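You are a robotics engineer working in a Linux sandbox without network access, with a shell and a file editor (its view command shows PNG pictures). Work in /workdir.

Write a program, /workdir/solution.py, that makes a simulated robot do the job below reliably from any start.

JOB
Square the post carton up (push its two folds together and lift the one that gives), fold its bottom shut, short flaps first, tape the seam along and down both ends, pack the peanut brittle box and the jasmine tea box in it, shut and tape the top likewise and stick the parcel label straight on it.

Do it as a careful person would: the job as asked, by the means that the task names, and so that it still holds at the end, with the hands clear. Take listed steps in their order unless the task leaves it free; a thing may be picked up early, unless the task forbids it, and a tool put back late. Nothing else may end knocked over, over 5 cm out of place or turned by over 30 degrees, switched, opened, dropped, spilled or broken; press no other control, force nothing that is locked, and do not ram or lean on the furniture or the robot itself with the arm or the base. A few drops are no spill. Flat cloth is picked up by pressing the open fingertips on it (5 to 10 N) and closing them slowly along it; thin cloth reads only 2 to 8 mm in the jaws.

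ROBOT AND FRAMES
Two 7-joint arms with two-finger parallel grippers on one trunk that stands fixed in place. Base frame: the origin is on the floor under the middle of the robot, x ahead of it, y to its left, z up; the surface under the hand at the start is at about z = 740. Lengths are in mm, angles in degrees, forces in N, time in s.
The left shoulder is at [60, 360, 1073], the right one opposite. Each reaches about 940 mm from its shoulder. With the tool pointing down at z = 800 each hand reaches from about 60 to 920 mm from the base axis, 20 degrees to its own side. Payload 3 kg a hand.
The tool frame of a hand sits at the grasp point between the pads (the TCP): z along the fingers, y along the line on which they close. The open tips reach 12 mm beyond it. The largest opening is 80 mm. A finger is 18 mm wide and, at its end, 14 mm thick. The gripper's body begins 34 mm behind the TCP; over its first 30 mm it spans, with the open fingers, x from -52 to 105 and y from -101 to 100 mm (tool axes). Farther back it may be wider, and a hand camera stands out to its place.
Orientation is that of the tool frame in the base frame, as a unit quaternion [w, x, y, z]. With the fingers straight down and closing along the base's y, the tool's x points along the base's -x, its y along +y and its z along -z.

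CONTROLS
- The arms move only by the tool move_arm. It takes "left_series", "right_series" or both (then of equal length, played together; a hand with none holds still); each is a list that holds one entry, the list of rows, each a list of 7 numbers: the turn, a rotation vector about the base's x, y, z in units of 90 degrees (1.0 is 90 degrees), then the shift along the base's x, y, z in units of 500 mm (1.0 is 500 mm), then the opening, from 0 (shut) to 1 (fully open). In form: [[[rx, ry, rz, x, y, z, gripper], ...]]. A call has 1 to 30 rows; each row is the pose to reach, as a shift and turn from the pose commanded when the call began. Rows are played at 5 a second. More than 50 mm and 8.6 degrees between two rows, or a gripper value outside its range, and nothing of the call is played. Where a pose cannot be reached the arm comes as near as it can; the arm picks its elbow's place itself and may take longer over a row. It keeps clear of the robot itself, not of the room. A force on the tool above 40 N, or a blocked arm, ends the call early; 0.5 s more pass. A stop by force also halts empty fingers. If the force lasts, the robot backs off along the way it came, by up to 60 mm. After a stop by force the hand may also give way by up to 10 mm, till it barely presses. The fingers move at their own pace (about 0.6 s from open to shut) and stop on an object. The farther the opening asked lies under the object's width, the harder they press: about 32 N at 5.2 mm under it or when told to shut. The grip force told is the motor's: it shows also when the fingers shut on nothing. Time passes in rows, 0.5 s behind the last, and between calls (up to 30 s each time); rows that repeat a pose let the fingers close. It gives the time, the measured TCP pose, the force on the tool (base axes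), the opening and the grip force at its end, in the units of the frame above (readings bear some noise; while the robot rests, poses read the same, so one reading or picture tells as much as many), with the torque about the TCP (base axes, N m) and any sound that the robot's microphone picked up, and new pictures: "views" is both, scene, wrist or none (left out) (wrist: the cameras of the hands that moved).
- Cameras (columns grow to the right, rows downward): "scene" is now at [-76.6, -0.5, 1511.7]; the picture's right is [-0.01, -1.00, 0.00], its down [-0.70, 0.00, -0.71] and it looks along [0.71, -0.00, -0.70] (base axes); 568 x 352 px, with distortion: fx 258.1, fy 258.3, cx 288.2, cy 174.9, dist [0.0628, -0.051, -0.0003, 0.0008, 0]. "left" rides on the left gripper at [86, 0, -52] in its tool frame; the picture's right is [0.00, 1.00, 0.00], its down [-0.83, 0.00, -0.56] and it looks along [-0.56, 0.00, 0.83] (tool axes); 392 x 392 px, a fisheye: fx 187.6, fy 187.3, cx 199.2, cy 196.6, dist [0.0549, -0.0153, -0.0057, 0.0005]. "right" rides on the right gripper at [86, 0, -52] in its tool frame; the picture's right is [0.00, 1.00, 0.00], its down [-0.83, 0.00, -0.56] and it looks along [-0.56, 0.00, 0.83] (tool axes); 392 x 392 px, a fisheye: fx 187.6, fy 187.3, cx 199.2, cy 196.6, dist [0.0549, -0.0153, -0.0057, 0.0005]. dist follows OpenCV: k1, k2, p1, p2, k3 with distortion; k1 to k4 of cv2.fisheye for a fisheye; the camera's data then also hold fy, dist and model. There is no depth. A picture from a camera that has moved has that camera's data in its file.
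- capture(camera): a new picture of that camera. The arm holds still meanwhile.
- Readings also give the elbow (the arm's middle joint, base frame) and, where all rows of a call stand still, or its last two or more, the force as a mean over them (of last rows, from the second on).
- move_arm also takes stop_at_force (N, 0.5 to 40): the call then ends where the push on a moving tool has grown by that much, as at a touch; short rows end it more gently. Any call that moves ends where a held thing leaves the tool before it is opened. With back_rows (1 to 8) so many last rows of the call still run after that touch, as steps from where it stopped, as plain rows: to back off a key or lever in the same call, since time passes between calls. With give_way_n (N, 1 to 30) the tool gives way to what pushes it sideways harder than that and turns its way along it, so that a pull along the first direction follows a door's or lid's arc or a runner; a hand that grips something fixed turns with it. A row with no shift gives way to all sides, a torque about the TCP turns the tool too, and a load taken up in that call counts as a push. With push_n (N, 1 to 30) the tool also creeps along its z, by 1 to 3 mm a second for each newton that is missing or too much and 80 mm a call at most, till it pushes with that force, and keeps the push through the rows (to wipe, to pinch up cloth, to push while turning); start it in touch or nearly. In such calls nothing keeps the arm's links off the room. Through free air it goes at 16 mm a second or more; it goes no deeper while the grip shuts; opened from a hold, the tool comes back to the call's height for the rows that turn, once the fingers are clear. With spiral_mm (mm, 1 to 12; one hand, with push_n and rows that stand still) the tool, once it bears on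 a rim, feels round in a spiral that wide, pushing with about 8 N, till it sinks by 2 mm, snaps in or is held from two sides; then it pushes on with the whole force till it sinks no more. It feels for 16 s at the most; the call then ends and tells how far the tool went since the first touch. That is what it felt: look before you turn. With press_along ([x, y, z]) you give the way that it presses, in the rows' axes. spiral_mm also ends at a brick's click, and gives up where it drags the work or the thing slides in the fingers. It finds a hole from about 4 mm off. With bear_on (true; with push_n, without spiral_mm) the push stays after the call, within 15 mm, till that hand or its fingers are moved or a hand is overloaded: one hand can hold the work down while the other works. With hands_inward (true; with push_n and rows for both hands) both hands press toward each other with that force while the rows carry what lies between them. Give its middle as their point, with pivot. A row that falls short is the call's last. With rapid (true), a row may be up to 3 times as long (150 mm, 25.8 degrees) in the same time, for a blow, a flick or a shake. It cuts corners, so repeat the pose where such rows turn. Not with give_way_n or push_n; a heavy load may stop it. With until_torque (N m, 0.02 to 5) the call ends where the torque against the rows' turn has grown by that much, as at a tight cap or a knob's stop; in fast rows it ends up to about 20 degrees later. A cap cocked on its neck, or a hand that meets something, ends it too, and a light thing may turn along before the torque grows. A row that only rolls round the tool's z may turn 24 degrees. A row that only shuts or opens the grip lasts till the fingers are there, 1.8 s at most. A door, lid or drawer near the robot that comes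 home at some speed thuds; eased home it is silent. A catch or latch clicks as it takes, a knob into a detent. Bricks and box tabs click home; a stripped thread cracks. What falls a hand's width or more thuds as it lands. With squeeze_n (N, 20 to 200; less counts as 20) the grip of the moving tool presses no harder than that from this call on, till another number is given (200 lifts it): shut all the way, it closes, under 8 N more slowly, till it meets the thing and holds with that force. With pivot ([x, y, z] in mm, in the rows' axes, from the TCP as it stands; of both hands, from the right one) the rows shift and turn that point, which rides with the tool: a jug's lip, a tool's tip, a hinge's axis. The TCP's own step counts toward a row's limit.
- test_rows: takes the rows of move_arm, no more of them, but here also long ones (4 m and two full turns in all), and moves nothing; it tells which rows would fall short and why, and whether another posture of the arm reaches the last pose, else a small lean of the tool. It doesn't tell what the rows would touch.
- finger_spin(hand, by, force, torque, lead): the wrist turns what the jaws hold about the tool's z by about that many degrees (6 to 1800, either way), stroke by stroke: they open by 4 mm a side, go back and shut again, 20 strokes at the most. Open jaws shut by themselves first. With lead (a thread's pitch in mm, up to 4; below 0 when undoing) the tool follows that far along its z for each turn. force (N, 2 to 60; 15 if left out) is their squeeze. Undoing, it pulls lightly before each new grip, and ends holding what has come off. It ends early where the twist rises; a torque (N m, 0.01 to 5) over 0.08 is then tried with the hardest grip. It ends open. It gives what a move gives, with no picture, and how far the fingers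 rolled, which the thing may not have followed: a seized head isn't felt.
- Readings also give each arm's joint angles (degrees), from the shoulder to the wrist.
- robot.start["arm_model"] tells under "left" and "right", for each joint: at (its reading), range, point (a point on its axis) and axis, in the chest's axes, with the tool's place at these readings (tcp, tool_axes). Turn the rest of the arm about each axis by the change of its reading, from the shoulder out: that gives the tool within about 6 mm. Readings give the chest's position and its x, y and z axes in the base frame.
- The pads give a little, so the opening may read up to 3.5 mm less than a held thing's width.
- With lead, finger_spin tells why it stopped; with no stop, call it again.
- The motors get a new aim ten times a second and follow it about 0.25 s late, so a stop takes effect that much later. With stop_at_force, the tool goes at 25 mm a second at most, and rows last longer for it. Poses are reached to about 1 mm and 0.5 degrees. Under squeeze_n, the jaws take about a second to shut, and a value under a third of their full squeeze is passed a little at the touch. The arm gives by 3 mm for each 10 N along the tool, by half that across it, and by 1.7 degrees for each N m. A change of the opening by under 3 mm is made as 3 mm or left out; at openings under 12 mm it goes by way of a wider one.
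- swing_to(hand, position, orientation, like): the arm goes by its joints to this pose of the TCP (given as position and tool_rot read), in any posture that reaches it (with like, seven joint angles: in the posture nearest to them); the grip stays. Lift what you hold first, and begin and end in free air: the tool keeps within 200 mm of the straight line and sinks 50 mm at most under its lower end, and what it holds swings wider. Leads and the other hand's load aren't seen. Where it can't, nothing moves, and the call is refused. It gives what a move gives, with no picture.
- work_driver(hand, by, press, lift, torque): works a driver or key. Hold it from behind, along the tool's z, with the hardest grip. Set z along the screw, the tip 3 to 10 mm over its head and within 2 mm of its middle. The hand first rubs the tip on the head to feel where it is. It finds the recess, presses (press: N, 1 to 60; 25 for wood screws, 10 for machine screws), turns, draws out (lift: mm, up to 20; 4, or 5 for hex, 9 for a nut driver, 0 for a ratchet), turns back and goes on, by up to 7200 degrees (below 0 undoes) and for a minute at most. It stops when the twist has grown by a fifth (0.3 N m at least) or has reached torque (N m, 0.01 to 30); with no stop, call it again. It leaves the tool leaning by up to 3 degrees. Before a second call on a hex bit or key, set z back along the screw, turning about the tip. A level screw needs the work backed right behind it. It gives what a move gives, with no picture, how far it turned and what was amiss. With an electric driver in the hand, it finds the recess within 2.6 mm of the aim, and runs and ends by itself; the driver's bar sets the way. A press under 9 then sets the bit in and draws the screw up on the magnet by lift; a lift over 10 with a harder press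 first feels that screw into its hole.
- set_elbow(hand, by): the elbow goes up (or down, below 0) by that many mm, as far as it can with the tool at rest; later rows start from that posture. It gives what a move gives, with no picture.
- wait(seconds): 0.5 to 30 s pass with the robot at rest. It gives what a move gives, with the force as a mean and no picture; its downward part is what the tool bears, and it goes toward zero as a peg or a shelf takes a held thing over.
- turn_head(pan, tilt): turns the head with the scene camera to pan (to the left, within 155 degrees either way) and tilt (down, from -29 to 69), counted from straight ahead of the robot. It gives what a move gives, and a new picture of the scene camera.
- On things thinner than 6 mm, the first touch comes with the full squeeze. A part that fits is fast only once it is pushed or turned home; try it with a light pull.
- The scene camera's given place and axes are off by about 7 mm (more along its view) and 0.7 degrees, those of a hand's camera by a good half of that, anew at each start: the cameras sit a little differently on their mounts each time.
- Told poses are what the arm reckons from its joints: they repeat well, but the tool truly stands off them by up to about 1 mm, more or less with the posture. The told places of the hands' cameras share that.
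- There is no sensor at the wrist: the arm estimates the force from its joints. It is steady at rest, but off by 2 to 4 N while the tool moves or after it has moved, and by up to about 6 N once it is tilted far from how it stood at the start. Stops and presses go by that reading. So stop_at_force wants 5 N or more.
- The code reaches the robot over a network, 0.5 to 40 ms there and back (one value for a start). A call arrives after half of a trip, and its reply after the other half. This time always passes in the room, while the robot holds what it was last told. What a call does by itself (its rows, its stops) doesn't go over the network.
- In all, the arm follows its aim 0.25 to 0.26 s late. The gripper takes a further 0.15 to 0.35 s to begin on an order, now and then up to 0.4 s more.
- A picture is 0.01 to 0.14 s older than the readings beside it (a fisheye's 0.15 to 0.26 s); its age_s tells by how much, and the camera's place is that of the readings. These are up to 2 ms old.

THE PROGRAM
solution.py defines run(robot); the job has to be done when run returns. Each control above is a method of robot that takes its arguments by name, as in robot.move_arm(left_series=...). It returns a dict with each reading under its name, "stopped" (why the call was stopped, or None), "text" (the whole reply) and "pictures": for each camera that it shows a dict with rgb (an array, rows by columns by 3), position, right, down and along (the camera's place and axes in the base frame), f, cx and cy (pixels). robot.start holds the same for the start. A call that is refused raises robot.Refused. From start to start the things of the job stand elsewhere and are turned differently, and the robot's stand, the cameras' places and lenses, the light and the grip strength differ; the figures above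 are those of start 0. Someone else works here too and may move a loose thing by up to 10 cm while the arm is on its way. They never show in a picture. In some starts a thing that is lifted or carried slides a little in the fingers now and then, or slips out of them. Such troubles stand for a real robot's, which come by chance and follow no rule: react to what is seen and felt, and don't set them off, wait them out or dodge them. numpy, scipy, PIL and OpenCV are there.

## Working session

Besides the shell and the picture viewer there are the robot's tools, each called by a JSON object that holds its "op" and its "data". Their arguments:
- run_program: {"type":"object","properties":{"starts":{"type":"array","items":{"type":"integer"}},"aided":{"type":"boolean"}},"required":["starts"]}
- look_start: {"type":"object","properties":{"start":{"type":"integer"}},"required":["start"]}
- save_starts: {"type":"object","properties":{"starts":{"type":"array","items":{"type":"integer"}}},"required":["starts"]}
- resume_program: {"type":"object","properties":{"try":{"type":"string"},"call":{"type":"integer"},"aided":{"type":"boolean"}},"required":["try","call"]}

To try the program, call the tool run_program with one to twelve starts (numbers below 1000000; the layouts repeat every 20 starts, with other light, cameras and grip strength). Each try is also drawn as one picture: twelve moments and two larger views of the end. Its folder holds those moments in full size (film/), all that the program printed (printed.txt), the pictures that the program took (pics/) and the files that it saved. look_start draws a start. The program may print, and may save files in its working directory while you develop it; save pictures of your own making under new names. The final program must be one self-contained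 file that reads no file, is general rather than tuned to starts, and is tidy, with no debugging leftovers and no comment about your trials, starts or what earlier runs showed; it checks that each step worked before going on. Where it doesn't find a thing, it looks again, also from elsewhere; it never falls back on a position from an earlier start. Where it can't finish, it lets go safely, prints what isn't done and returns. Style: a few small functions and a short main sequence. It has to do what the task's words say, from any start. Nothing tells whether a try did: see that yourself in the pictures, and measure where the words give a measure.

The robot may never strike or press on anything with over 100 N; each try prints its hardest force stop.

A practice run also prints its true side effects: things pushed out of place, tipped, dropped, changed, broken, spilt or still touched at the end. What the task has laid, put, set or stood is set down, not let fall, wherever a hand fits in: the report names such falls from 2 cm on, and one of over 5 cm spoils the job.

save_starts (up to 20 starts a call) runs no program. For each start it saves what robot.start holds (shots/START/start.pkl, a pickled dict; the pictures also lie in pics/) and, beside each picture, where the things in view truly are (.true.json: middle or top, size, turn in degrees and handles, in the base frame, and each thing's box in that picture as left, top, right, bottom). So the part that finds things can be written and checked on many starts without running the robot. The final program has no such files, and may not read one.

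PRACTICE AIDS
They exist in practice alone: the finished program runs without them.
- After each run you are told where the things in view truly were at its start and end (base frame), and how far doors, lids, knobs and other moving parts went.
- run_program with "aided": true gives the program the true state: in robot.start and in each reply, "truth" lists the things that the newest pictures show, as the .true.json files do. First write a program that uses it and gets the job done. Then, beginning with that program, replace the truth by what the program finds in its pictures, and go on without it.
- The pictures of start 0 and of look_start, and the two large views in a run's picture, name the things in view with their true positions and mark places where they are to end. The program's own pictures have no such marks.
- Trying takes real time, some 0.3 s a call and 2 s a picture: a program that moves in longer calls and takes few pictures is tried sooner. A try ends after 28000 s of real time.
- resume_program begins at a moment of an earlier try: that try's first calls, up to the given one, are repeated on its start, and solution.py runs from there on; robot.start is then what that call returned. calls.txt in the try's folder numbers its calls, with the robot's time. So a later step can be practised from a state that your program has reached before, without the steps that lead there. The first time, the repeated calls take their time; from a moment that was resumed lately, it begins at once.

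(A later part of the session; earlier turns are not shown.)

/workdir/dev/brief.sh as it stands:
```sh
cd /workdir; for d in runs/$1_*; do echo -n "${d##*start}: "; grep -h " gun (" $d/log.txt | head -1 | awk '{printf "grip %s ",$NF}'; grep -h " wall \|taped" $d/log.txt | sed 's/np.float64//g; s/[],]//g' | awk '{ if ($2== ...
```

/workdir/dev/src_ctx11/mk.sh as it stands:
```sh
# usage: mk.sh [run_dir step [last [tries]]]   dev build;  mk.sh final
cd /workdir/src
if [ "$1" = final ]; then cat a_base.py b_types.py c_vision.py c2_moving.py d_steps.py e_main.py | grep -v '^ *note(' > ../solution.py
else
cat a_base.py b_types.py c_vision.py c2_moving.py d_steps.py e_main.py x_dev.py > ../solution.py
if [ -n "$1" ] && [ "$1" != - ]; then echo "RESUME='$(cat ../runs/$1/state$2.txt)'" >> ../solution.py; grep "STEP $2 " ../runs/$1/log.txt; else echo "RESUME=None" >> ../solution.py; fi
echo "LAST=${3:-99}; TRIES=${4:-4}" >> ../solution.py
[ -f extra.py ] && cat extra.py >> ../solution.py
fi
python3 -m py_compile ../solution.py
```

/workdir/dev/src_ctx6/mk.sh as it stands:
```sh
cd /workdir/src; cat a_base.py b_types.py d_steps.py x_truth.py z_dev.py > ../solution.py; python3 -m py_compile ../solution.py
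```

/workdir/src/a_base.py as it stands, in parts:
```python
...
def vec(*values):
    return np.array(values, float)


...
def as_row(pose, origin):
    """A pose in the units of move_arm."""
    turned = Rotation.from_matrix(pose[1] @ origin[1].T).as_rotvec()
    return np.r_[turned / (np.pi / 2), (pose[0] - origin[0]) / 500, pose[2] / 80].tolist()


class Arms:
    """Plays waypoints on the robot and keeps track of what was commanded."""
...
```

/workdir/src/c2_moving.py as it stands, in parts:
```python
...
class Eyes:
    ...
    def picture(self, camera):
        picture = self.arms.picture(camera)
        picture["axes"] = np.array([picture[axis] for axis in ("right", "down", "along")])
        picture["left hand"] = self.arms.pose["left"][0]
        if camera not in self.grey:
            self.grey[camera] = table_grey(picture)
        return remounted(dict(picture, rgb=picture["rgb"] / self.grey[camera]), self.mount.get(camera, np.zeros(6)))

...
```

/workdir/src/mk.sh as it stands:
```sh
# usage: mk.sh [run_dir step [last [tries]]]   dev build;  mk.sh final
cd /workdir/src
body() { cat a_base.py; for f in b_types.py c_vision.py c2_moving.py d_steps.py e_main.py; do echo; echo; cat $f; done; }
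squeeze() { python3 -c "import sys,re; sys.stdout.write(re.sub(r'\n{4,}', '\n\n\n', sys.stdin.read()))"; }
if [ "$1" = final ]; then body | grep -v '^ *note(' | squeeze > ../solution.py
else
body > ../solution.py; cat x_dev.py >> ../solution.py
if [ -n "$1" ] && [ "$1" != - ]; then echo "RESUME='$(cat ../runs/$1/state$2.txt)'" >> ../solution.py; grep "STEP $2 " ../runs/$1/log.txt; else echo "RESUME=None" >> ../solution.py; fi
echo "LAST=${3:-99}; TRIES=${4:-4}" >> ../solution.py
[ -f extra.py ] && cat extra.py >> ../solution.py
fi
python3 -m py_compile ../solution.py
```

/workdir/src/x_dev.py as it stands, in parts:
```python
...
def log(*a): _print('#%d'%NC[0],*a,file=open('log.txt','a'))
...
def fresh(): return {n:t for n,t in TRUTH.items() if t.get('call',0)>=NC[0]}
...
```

View /workdir/runs/126_start212/film.png

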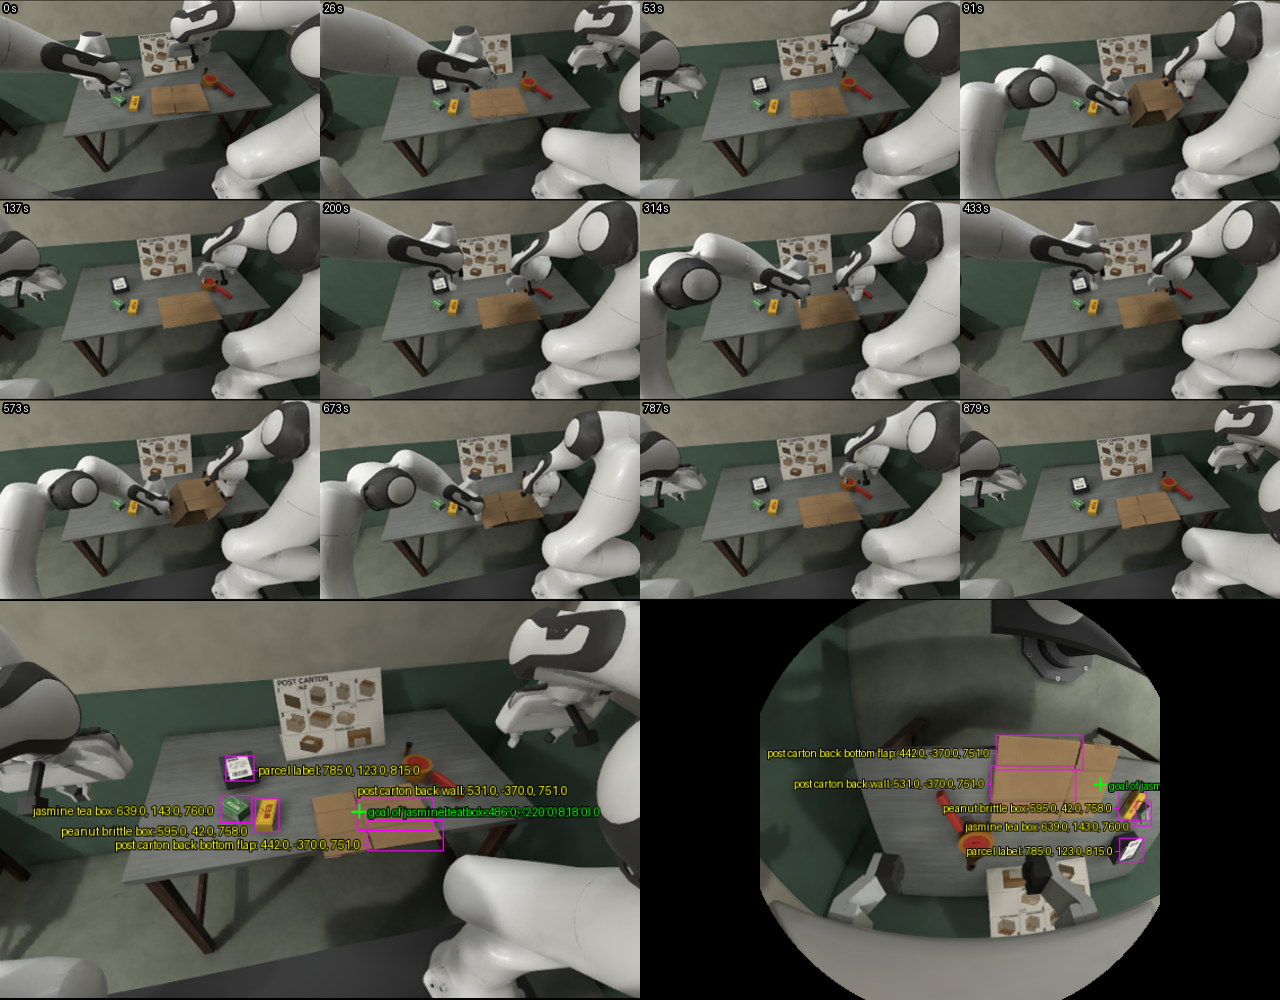

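```bash
cd /workdir; sed -n 14,66p src/d_steps.py | head -5 >/dev/null; for s in 214 220; do n=$(grep "STEP 4" runs/126_start$s/log.txt | sed 's/#\([0-9]*\).*/\1/'); grep "see card" runs/126_start$s/log.txt | awk -v n=$n '{k=substr($1,2)+0; if(k<=n && k>33) print}' | cut -c1-120;  awk -v n=$n '$1>=n-21 && $1<=n-11' runs/126_start$s/joints.txt | sed 's/L \[[^]]*\]/L/; s/R \[[^]]*\]/R/; s/move_arm//' | cut -c1-100; done
cat > dev/sqx.sh <<'EOS'
# sqx.sh RUN : squaring with the true state after each move
cat > /workdir/src/extra.py <<EOF
_go=Arms.go
def go(self,**k):
    _go(self,**k)
    if G.get('tell'):
        self.picture('scene'); T=fresh(); c=T.get('post carton inside'); s=self.state
        log([round(T[n]['now']) for n in ('post carton left wall','post carton back wall') if n in T],c and (c['top'],c['yaw']),vec(*s['left_position']),s['left_wrist_force'],vec(*s['right_position']),s['right_wrist_force'])
Arms.go=go
_rw=raise_walls
def raise_walls(*a):
    G['tell']=1; _rw(*a); G['tell']=0; raise SystemExit
EOF
cd /workdir/src; sh mk.sh $1 3 3 1; rm extra.py
EOS
sed -i 's/raise SystemExit/raise ValueError/' dev/sqx.sh; sh dev/sqx.sh 126_start212
```

```text
#45   see card fish [ 593.7 -348.7   -0.1    3.2] 1.00 [[548.0, -275.0, -90.0]]
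#55   see card fish [ 581.9 -320.1   -0.1    3.4] 1.00 [[535.0, -246.0, -90.0]]
#80   see card fish [ 587.  -311.7   -0.3   83.2] 0.87 [[539.0, -313.0, -90.0]]
59  L [583, -117, 753] F[0, 0, 1] w0.0 R [581, -506, 755] F[0, 0, 0] w0.0 stopped in row 8 (right ha
60  L [585, -119, 753] F[-2, 29, 9] w0.0 R [580, -506, 769] F[-1, -27, 1] w0.0  
61  L [582, -186, 754] F[0, 8, 0] w0.0 R [581, -510, 881] F[1, -4, 4] w0.0  
62  L [582, -125, 754] F[0, 0, 0] w0.0 R [581, -509, 793] F[-1, 0, 0] w0.0  
63  L [582, -125, 755] F[0, 0, 1] w0.0 R [581, -474, 822] F[0, 0, 0] w69.4  
64  L [582, -124, 754] F[0, 2, 1] w0.0 R [581, -467, 792] F[-1, -2, 0] w70.1  
65  L [582, -137, 763] F[0, 1, 4] w0.0 R [581, -465, 791] F[0, 0, 0] w69.8  
66  L [583, -193, 762] F[-1, 6, 3] w0.0 R [581, -443, 894] F[0, -6, 7] w70.1  
67  L [581, -167, 761] F[-1, 0, 1] w0.0 R [582, -391, 901] F[-2, -1, 9] w71.0  
68  L [581, -17, 1011] F[0, 0, 1] w0.0 R [582, -390, 901] F[-1, 0, 8] w71.0  
69  L [582, -17, 1011] F[0, 0, 1] w0.0 R [581, -304, 860] F[-1, 0, 0] w69.8  
#79   see card fish [ 693.3 -165.5  -11.3    3. ] 1.00 [[662.0, -85.0, -101.0]]
#89   see card fish [ 581.  -259.7   -0.6    2.8] 1.00 [[536.0, -186.0, -90.0]]
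#114   see card fish [ 584.3 -252.    -1.4   82. ] 0.87 [[537.0, -251.0, -91.0]]
93  L [583, -58, 753] F[0, 1, 1] w0.0 R [578, -445, 754] F[0, 0, 0] w0.0 stopped in row 8 (right han
94  L [586, -59, 753] F[-1, 27, 6] w0.0 R [578, -444, 768] F[0, -25, 0] w0.0  
95  L [582, -129, 756] F[0, 3, -1] w0.0 R [579, -449, 879] F[-1, -2, 0] w0.0  
96  L [582, -64, 754] F[0, 0, 0] w0.0 R [579, -449, 794] F[0, -1, 0] w0.0  
97  L [582, -64, 754] F[0, 0, 0] w0.0 R [579, -415, 822] F[-2, 0, 0] w69.7  
98  L [583, -63, 754] F[0, 3, 0] w0.0 R [579, -406, 793] F[-1, -3, 0] w70.0  
99  L [582, -77, 763] F[0, 2, 3] w0.0 R [579, -405, 792] F[0, -2, 0] w69.7  
100  L [583, -133, 762] F[0, 6, 1] w0.0 R [580, -382, 894] F[-2, -6, 6] w70.0  
101  L [582, -107, 761] F[0, 0, 0] w0.0 R [581, -330, 901] F[-2, -4, 10] w71.1  
102  L [584, 42, 1012] F[0, 0, -1] w0.0 R [581, -330, 901] F[-1, -5, 9] w71.1  
103  L [584, 42, 1011] F[0, 0, 0] w0.0 R [581, -243, 862] F[0, 1, 2] w69.7  
#41 STEP 3 square the carton up
```

{"op": "resume_program", "data": {"try": "126_start212", "call": 41, "aided": true}}

```text
start 212: the program ran to its end; ended at 135 s after 48 calls; force stops 0; side effects: none; picture: runs/127_start212/film.png
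truly, at the start (base frame, mm): post carton middle [607.0, -178.0, 742.0], turned -95.0 degrees; peanut brittle box middle [595.0, 42.0, 758.0], turned 167.0 degrees; post carton inside top [563.0, -174.0, 818.0], turned -95.0 degrees; jasmine tea box middle [639.0, 143.0, 760.0], turned 43.0 degrees; parcel label middle [785.0, 123.0, 815.0], turned -80.0 degrees; post carton back bottom flap middle [506.0, -320.0, 751.0], turned to 0.0 degrees (shut 90.0, open 0.0); post carton back wall middle [594.0, -327.0, 751.0], turned to 178.0 degrees (shut 90.0, open 0.0); post carton front bottom flap middle [519.0, -170.0, 742.0], turned to 0.0 degrees (shut 90.0, open 0.0); post carton left bottom flap middle [526.0, -136.0, 748.0], turned to 0.0 degrees (shut 90.0, open 0.0); post carton left wall middle [610.0, -143.0, 748.0], turned to 2.0 degrees (shut 90.0, open 0.0); post carton back top flap middle [683.0, -335.0, 751.0], turned to 0.0 degrees (shut 90.0, open 0.0); label feeder middle [811.0, 127.0, 777.0], turned -80.0 degrees; post carton front top flap middle [696.0, -186.0, 742.0], turned to 0.0 degrees (shut 90.0, open 0.0); post carton left top flap middle [695.0, -151.0, 748.0], turned to 0.0 degrees (shut 90.0, open 0.0); red tape gun middle [682.0, -542.0, 769.0], turned 23.0 degrees
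truly, at the end (base frame, mm): post carton middle [531.0, -226.0, 742.0], turned -90.0 degrees; peanut brittle box middle [595.0, 42.0, 758.0], turned 167.0 degrees; post carton inside top [486.0, -225.0, 818.0], turned -90.0 degrees; jasmine tea box middle [639.0, 143.0, 760.0], turned 43.0 degrees; parcel label middle [785.0, 123.0, 815.0], turned -80.0 degrees; post carton back wall middle [530.0, -375.0, 752.0], turned to 177.5 degrees (shut 90.0, open 0.0); post carton back top flap middle [619.0, -376.0, 752.0], turned to 0.0 degrees (shut 90.0, open 0.0); post carton back bottom flap middle [441.0, -375.0, 752.0], turned to 0.0 degrees (shut 90.0, open 0.0); red tape gun middle [682.0, -542.0, 769.0], turned 23.0 degrees; post carton front top flap middle [619.0, -226.0, 742.0], turned to 0.0 degrees (shut 90.0, open 0.0); post carton front bottom flap middle [442.0, -225.0, 742.0], turned to 0.1 degrees (shut 90.0, open 0.0); post carton left wall middle [531.0, -190.0, 749.0], turned to 2.5 degrees (shut 90.0, open 0.0); post carton left top flap middle [616.0, -191.0, 749.0], turned to 0.0 degrees (shut 90.0, open 0.0); post carton left bottom flap middle [446.0, -190.0, 749.0], turned to 0.0 degrees (shut 90.0, open 0.0); label feeder middle [811.0, 127.0, 777.0], turned -80.0 degrees
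truly, parts that move: post carton back bottom flap turns from 90 (shut) to 0 (open) degrees: 0 at the start, 0 to 0 on the way, 0 at the end; post carton back wall turns from 90 (shut) to 0 (open) degrees: 178 at the start, 119.5 to 178 on the way, 177.5 at the end; post carton front bottom flap turns from 90 (shut) to 0 (open) degrees: 0 at the start, 0 to 0.1 on the way, 0.1 at the end; post carton left bottom flap turns from 90 (shut) to 0 (open) degrees: 0 at the start, 0 to 0 on the way, 0 at the end; post carton left wall turns from 90 (shut) to 0 (open) degrees: 2 at the start, 2 to 60.5 on the way, 2.5 at the end; post carton back top flap turns from 90 (shut) to 0 (open) degrees: 0 at the start, 0 to 0 on the way, 0 at the end; post carton front top flap turns from 90 (shut) to 0 (open) degrees: 0 at the start, 0 to 0 on the way, 0 at the end; post carton left top flap turns from 90 (shut) to 0 (open) degrees: 0 at the start, 0 to 0 on the way, 0 at the end
#89 NOT DONE square the carton up ValueError()
```

```bash
cd /workdir; grep -v "^ \|^Trace\|^Value" runs/127_start212/log.txt | cut -c1-170; ls runs/127_start212/pics | tail -40 | grep png | tr '\n' ' '
```

```text
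#41 STEP 3 square the carton up
#45   see card fish [ 601.7 -253.9   -5.4    3. ] 1.00 [[563.0, -174.0, -95.0]]
#55   see card fish [ 531.1 -289.7    0.1    3.2] 0.99 [[485.0, -213.0, -90.0]]
#57 [2, 178] ([485.0, -213.0, 818.0], -90.0) [530.7 -90.1 843.3] [-0.8, 0.7, 0.4] [ 531.3 -491.2  844.8] [-0.9, 0.6, -0.1]
#59 [2, 178] ([485.0, -213.0, 818.0], -90.0) [530.8 -89.9 764.1] [-1.1, 0.3, 1.3] [ 532.  -490.5  765. ] [-0.5, -0.2, -0.1]
#61 [2, 178] ([485.0, -213.0, 818.0], -90.0) [531.1 -90.  753.8] [-1.1, 0.7, 0.2] [ 531.6 -490.5  755.1] [1.8, 0.8, 2.7]
#64 [7, 173] ([487.0, -207.0, 818.0], -90.0) [533.8 -89.4 753.8] [-4.3, 29.1, 8.0] [ 531.4 -473.7  768.5] [0.6, -27.0, 0.5]
#66 [60, 120] ([486.0, -283.0, 821.0], -90.0) [ 531.4 -158.9  756.3] [-0.8, 2.6, -1.3] [ 531.7 -478.9  879.6] [-0.3, -2.7, 0.2]
#68 [13, 167] ([485.0, -231.0, 818.0], -90.0) [530.4 -94.  754.8] [-1.0, -0.9, 0.2] [ 532.1 -478.9  794. ] [-0.9, 0.5, 1.5]
#70 [13, 167] ([485.0, -231.0, 818.0], -90.0) [530.6 -94.2 755. ] [-1.1, 0.3, 0.7] [ 531.8 -444.4  822.4] [0.2, 0.9, -1.5]
#72 [11, 169] ([486.0, -222.0, 822.0], -90.0) [530.5 -94.2 754.9] [-1.4, -0.3, 0.9] [ 531.9 -434.7  793.1] [-0.5, -0.8, 0.1]
#74 [10, 170] ([486.0, -228.0, 821.0], -90.0) [ 530.6 -107.5  761.4] [-1.6, 0.1, 1.5] [ 531.9 -434.9  793.1] [-0.7, -0.7, 0.6]
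#76 [2, 178] ([487.0, -252.0, 818.0], -90.0) [ 531.2 -168.1  763.3] [-1.8, -1.9, 4.4] [ 531.5 -411.2  891.3] [0.2, -1.1, -1.3]
#79 [2, 178] ([486.0, -225.0, 818.0], -90.0) [ 530.7   12.5 1010.6] [-0.4, 0.3, -0.8] [ 531.7 -359.6  896.8] [-0.5, 2.1, -0.7]
#81 [2, 178] ([486.0, -225.0, 818.0], -90.0) [ 530.7   12.2 1010.9] [-1.1, 0.4, 0.6] [ 531.7 -274.6  861.5] [0.2, -1.1, 2.0]
#83 [2, 178] ([486.0, -225.0, 818.0], -90.0) [ 530.7   12.2 1010.8] [-0.8, -0.2, 0.2] [ 531.  -362.4  903.5] [0.1, 1.2, -0.7]
#85 [2, 178] ([486.0, -225.0, 818.0], -90.0) [ 530.7   12.2 1010.9] [-0.5, 0.1, 0.1] [ 531.4 -274.3  861.6] [1.0, -1.8, 1.0]
#87 [2, 178] ([486.0, -225.0, 818.0], -90.0) [ 530.7   12.1 1010.9] [-0.6, 0.9, 0.0] [ 530.9 -361.9  903. ] [-1.6, 0.4, 0.2]
#89 [2, 178] ([486.0, -225.0, 818.0], -90.0) [ 530.7   12.2 1010.9] [-0.8, -0.2, -0.6] [ 531.6 -415.7  956.8] [-1.3, 1.1, -2.5]
#89 NOT DONE square the carton up ValueError()
#89 Traceback (most recent call last):

054_right.png 067_right.png 070_scene.png 072_scene.png 074_scene.png 077_scene.png 080_scene.png 082_scene.png 084_scene.png 086_scene.png 088_scene.png 091_scene.png 095_scene.png 098_scene.png 100_scene.png 103_scene.png 105_scene.png 107_scene.png 
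```

```bash
cd /workdir; ls; ls src dev; wc -l src/*.py; cat src/mk.sh
```

```text
__pycache__
dev
log.txt
pics
runs
shots
solution.py
src
start0
dev:
all.sh
brief.sh
c1.py
c2.py
c3.py
c4.py
c4b.py
c5.py
c6.py
c7.py
c8.py
cam.py
crop.py
dry.py
dry2.py
ev.py
extra_far.py
farx.sh
final_099.py
final_100.py
final_125.py
fl.py
g1.py
g2.py
k1.py
k10.py
k2.py
k3.py
k4.py
k5.py
k6.py
k7.py
k8.py
k9.py
kin.py
last.py
lay.py
lib0.py
lib1.py
mont.py
nearx.sh
off.py
p1.py
reg.py
reg2.py
rep.sh
sg.py
sq.py
sqx.sh
src_ctx11
src_ctx6
sub.py
sv.py
sw.py
t1.py
t2.py
t3.py
t4.py
t5.py
t6.py
tails.py
tp.py
v.py
ver.py
world.py
z1.py
z2.py
z3.py

src:
a_base.py
b_types.py
c2_moving.py
c_vision.py
d_steps.py
e_main.py
mk.sh
x_dev.py
x_truth.py
z_dev.py
z_whole.py
  258 src/a_base.py
   35 src/b_types.py
  311 src/c2_moving.py
  239 src/c_vision.py
  652 src/d_steps.py
   49 src/e_main.py
   58 src/x_dev.py
   61 src/x_truth.py
   36 src/z_dev.py
   20 src/z_whole.py
 1719 total
# usage: mk.sh [run_dir step [last [tries]]]   dev build;  mk.sh final
cd /workdir/src
body() { cat a_base.py; for f in b_types.py c_vision.py c2_moving.py d_steps.py e_main.py; do echo; echo; cat $f; done; }
squeeze() { python3 -c "import sys,re; sys.stdout.write(re.sub(r'\n{4,}', '\n\n\n', sys.stdin.read()))"; }
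if [ "$1" = final ]; then body | grep -v '^ *note(' | squeeze > ../solution.py
else
body > ../solution.py; cat x_dev.py >> ../solution.py
if [ -n "$1" ] && [ "$1" != - ]; then echo "RESUME='$(cat ../runs/$1/state$2.txt)'" >> ../solution.py; grep "STEP $2 " ../runs/$1/log.txt; else echo "RESUME=None" >> ../solution.py; fi
echo "LAST=${3:-99}; TRIES=${4:-4}" >> ../solution.py
[ -f extra.py ] && cat extra.py >> ../solution.py
fi
python3 -m py_compile ../solution.py
```

```bash
cd /workdir; cat src/a_base.py src/b_types.py
```

```text
"""Squares up a post carton, shuts and tapes its bottom, packs it, shuts and tapes its top, and labels it.

Lengths are in mm and angles in degrees. A pose is (position, rotation matrix, opening in mm) of a hand.
"""
import re
from collections import namedtuple
from functools import partial
from itertools import product

import cv2
import numpy as np
from numpy.linalg import norm
from scipy.ndimage import map_coordinates
from scipy.optimize import least_squares
from scipy.spatial.transform import Rotation

HANDS = ("left", "right")
X, Y, Z = np.eye(3)
TABLE = 740.0
BOARD = 3.5                         # thickness of the card
LENGTH, WIDTH, DEPTH = 220.0, 150.0, 101.0
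FLAP = 75.0
END, SIDE = 111.5, 76.75            # from the carton's middle to the hinges of its short and long flaps
SHORT_DROP = 4.0                    # the short flaps hinge that much nearer to the middle of the walls
FLAPS = ("left", "right", "near", "far")
BOTTOM_UP = TABLE + FLAP + DEPTH + 1    # heights of the upper hinges
UPRIGHT = TABLE + BOARD / 2 + DEPTH
TIP = 12.0                          # the fingertips reach that far beyond the TCP


class Failed(Exception):
    """A step did not work."""


# ---------------------------------------------------------------- geometry

def vec(*values):
    return np.array(values, float)


def unit(v):
    return np.asarray(v, float) / norm(v)


def sin(angle):
    return np.sin(np.radians(angle))


def cos(angle):
    return np.cos(np.radians(angle))


def turn(axis, angle):
    return Rotation.from_rotvec(unit(axis) * np.radians(angle)).as_matrix()


def heading(yaw):
    """The level directions along and to the left of a yaw."""
    return vec(cos(yaw), sin(yaw), 0), vec(-sin(yaw), cos(yaw), 0)


def bearing(v):
    return np.degrees(np.arctan2(v[1], v[0]))


def tool(z, y):
    """The tool's rotation with the fingers along z, closing along y."""
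    z = unit(z)
    y = unit(y - z * np.dot(y, z))
    return np.column_stack([np.cross(y, z), y, z])


def put(spot, rotation, point, opening=None):
    """The pose that puts a spot of the hand (tool frame) at a point."""
    return point - rotation @ vec(*spot), rotation, opening


def shifted(pose, shift):
    return (pose[0] + shift, *pose[1:])


def opened(pose, opening):
    return pose[0], pose[1], opening


# ---------------------------------------------------------------- the arms

DOWN = tool(-Z, Y)
CLEAR = 1090.0                      # at this height a hand is clear of everything on the table
LENS = 86, 0, -52
SHOULDER = {"left": vec(60, 360, 1073), "right": vec(60, -360, 1073)}
PARKED = {"left": (vec(380, 330, 1120), DOWN, None), "right": (vec(380, -560, 1120), DOWN, None)}
POSTURE = {                         # joint angles that keep each task away from the joints' ends
    "left parked": [0, -43, 0, 150, 0, 73, 0], "right parked": [-30, -32, 0, 142, 0, 69, -30],
    "pinch": [80, 45, -10, 105, -115, 70, 68], "fold": [19, 42, 16, 96, 108, 61, -144],
    "hold seam": [89, 44, -39, 85, -21, 37, 78], "hold side": [43, 44, 0, 81, 59, 35, -91],
    "above": [-15, 0, 15, 118, 22, 66, 78], "pinch side": [75, 25, -10, 121, -106, 74, -30],
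    "left clamp": [16, 25, 16, 119, 113, 66, -150], "right clamp": [-8, 22, -21, 124, 70, 111, -151],
    "left spread": [52, 33, -11, 89, 42, 43, -73], "right spread": [35, 4, -38, 127, 40, 57, -117],
    "stick label": [48, 36, 3, 100, -61, 32, 11], "pinch label": [45, 25, -5, 115, -100, 45, 45],
    "pack": [65, 15, -35, 112, 45, 50, 100], "rim": [50, 33, -5, 75, -10, 60, 55],
}


def as_row(pose, origin):
    """A pose in the units of move_arm."""
    turned = Rotation.from_matrix(pose[1] @ origin[1].T).as_rotvec()
    return np.r_[turned / (np.pi / 2), (pose[0] - origin[0]) / 500, pose[2] / 80].tolist()


class Arms:
    """Plays waypoints on the robot and keeps track of what was commanded."""

    def __init__(self, robot):
        self.robot, self.state = robot, robot.start
        self.pose = {hand: (*self.measured(hand), min(80.0, self.width(hand))) for hand in HANDS}
        self.taken = {}             # for a hand that holds something, the pose and posture in which it took it
        self.unplayed = {}          # the rest of a move that was stopped

    def measured(self, hand):
        w, x, y, z = self.state[hand + "_tool_rot"]
        return vec(*self.state[hand + "_position"]), Rotation.from_quat([x, y, z, w]).as_matrix()

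    def width(self, hand):
        return self.state[hand + "_grip_width"]

    def rows(self, waypoints, step, swivel):
        """Even rows through the waypoints; the hands pass theirs together."""
        now = {hand: self.pose[hand] for hand in waypoints}
        rows = {hand: [] for hand in waypoints}
        for k in range(max(map(len, waypoints.values()))):
            legs = {}
            for hand, poses in waypoints.items():
                p, r, opening = poses[min(k, len(poses) - 1)]
                legs[hand] = p - now[hand][0], Rotation.from_matrix(r @ now[hand][1].T).as_rotvec(), opening
            count = max(max(norm(d) / step, np.degrees(norm(v)) / swivel) for d, v, _ in legs.values())
            for hand, (d, v, opening) in legs.items():
                p, r, before = now[hand]
                opening = before if opening is None else opening
                for t in np.linspace(0, 1, max(1, int(np.ceil(count))) + 1)[1:]:
                    now[hand] = p + d * t, Rotation.from_rotvec(v * t).as_matrix() @ r, opening
                    rows[hand].append(now[hand])
        return rows

    def move(self, step=40.0, swivel=7.5, hold=0, left=None, right=None, **options):
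        """Moves through a pose or a list of poses for each hand. Returns why it ended early, or None."""
        waypoints = {hand: poses if isinstance(poses, list) else [poses]
                     for hand, poses in zip(HANDS, (left, right)) if poses is not None}
        rows = {hand: r + r[-1:] * hold for hand, r in self.rows(waypoints, step, swivel).items()}
        for first in range(0, len(next(iter(rows.values()))), 30):
            series = {}
            for hand in rows:
                part = rows[hand][first:first + 30]
                series[hand + "_series"] = [[as_row(pose, self.pose[hand]) for pose in part]]
                self.pose[hand] = part[-1]
            self.state = self.robot.move_arm(views="none", **series, **options)
            reason = self.state["stopped"] or self.shortfall()
            if reason or "push_n" in options:
                for hand in HANDS if reason else rows:
                    self.pose[hand] = (*self.measured(hand), self.pose[hand][2])
            if reason:
                row = re.search(r"in row (\d+)", reason)
                self.unplayed = {hand: rows[hand][first + (int(row[1]) - 1 if row else 0):] for hand in rows}
                return reason
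        return None

    def shortfall(self):
        misses = re.findall(r"short by ([\d.]+) mm and ([\d.]+) degrees", self.state["text"])
        return "a pose is out of reach" if any(float(mm) > 6 or float(angle) > 4 for mm, angle in misses) else None

    def go(self, **arguments):
        """A move that has to reach its end."""
        reason = self.move(**arguments)
        if reason:
            raise Failed(reason)

    def go_through(self, bearing_down=0, **arguments):
        """A move that goes on after a jolt. A jolt also ends the left hand's bearing down, so that is renewed."""
        for _ in range(3):
            reason = self.move(**arguments)
            if not reason:
                return
            if "limit" not in reason:
                break
            arguments.update(self.unplayed)
            if bearing_down:
                self.bear_down("left", bearing_down)
        raise Failed(reason)

    def rise(self, hand, height, **arguments):
        """Straight up to that height, unless the hand is higher."""
        if self.pose[hand][0][2] < height - 1:
            self.go(**{hand: shifted(self.pose[hand], Z * (height - self.pose[hand][0][2]))}, **arguments)

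    def touch(self, hand, pose, force=6):
        """Creeps toward the pose until the hand touches. Returns how far short of the pose that was."""
        reason = self.move(step=3, stop_at_force=force, **{hand: pose})
        if not reason or "force" not in reason:
            raise Failed(reason or "the %s hand touched nothing" % hand)
        return norm(self.pose[hand][0] - pose[0])

    def bear_down(self, hand, force):
        self.go(hold=8, push_n=force, press_along=[0, 0, -1], bear_on=True, **{hand: self.pose[hand]})

    def grip(self, hand, opening, squeeze=200):
        self.taken.pop(hand, None)
        self.move(hold=3, squeeze_n=squeeze, **{hand: opened(self.pose[hand], opening)})

    def holds(self, hand, force=2):
        return self.width(hand) > 1.5 and self.state[hand + "_gripper_force"] > force

    def take(self, hand, name, thinnest, thickest, openings=(0,)):
        """Grips a thing; one that could be crushed, by steps and no further than it takes to hold it."""
        grasp = self.pose[hand]
        for opening in openings:
            self.grip(hand, opening, 20 if opening else 200)
            if self.holds(hand, 5.5):
                break
        if not (self.holds(hand) and thinnest < self.width(hand) < thickest):
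            self.grip(hand, grasp[2])
            raise Failed("the %s is not between the fingers" % name)
        self.taken[hand] = grasp, list(self.state[hand + "_joint angles"])

    def swing(self, hand, pose, like):
        """Goes to the pose by the joints, in the posture nearest to the angles given. Where there is no way, the hand
        goes by its parking place, and where there is none to that, it first edges toward it."""
        if pose[2] is not None and pose[2] != self.pose[hand][2]:
            self.grip(hand, pose[2])
        for _ in range(5):
            if self.swung(hand, pose, like):
                return
            if not self.swung(hand, PARKED[hand], POSTURE[hand + " parked"]):
                self.edge_home(hand)
        raise Failed("the %s hand finds no way" % hand)

    def edge_home(self, hand):
        """Goes part of the way to the parking place, and bends the wrist forward if it is bent back."""
        self.rise(hand, CLEAR)
        position, rotation, opening = self.pose[hand]
        *_, bend, roll = self.state[hand + "_joint angles"]
        rotation = rotation @ turn(heading(roll if hand == "left" else -roll)[1], max(0, 15 - bend))
        self.move(**{hand: (position + (PARKED[hand][0] + Z * 50 - position) / 3, rotation, opening)})

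    def swung(self, hand, pose, like):
        x, y, z, w = map(float, Rotation.from_matrix(pose[1]).as_quat())
        try:
            self.state = self.robot.swing_to(hand=hand, position=pose[0].tolist(), orientation=[w, x, y, z], like=like)
        except self.robot.Refused:
            return False
        self.pose[hand] = (*self.measured(hand), self.pose[hand][2])
        if self.state["stopped"]:
            raise Failed(self.state["stopped"])
        return True

    def picture(self, camera):
        return self.robot.capture(camera=camera)["pictures"][camera]


class Carton(namedtuple("Carton", "middle yaw hinge skew flaps", defaults=(90.0, (0.0, 0.0, 0.0, 0.0)))):
    """The standing carton: its middle on the floor plan, the yaw of its seam, the height of its long flaps' hinges,
    the angle between its walls, and how far the left, right, near and far flap are folded in."""

    @property
    def along(self):
        return heading(self.yaw)[0]

    @property
    def across(self):
        return heading(self.yaw)[1]

    def at(self, x, y, z):
        return self.middle + self.along * x + self.across * y + Z * (self.hinge + z)

    def folded(self, **angles):
        return self._replace(flaps=tuple(angles.get(name, angle) for name, angle in zip(FLAPS, self.flaps)))


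class Thing(namedtuple("Thing", "middle yaw size")):
    """An upright block on the table."""

    def outline(self):
        steps = np.linspace(-0.5, 0.5, 9)
        ring = [(a, b, 0) for t in steps for s in (-0.5, 0.5) for a, b in ((t, s), (s, t))]
        return self.middle + (np.array(ring) * self.size) @ turn(Z, self.yaw).T + Z * TABLE

    def gap(self, points):
        """How near the points come to it; below zero they are in it. Heights are sure, so they count fourfold."""
        local = (points - self.middle) @ turn(Z, self.yaw)
        outside = np.abs(local[:, :2]) - vec(*self.size[:2]) / 2
        aside = norm(np.maximum(outside, 0), axis=1) + np.minimum(outside.max(axis=1), 0)
        return np.maximum(aside, 4 * (local[:, 2] - TABLE - self.size[2])).min()
```

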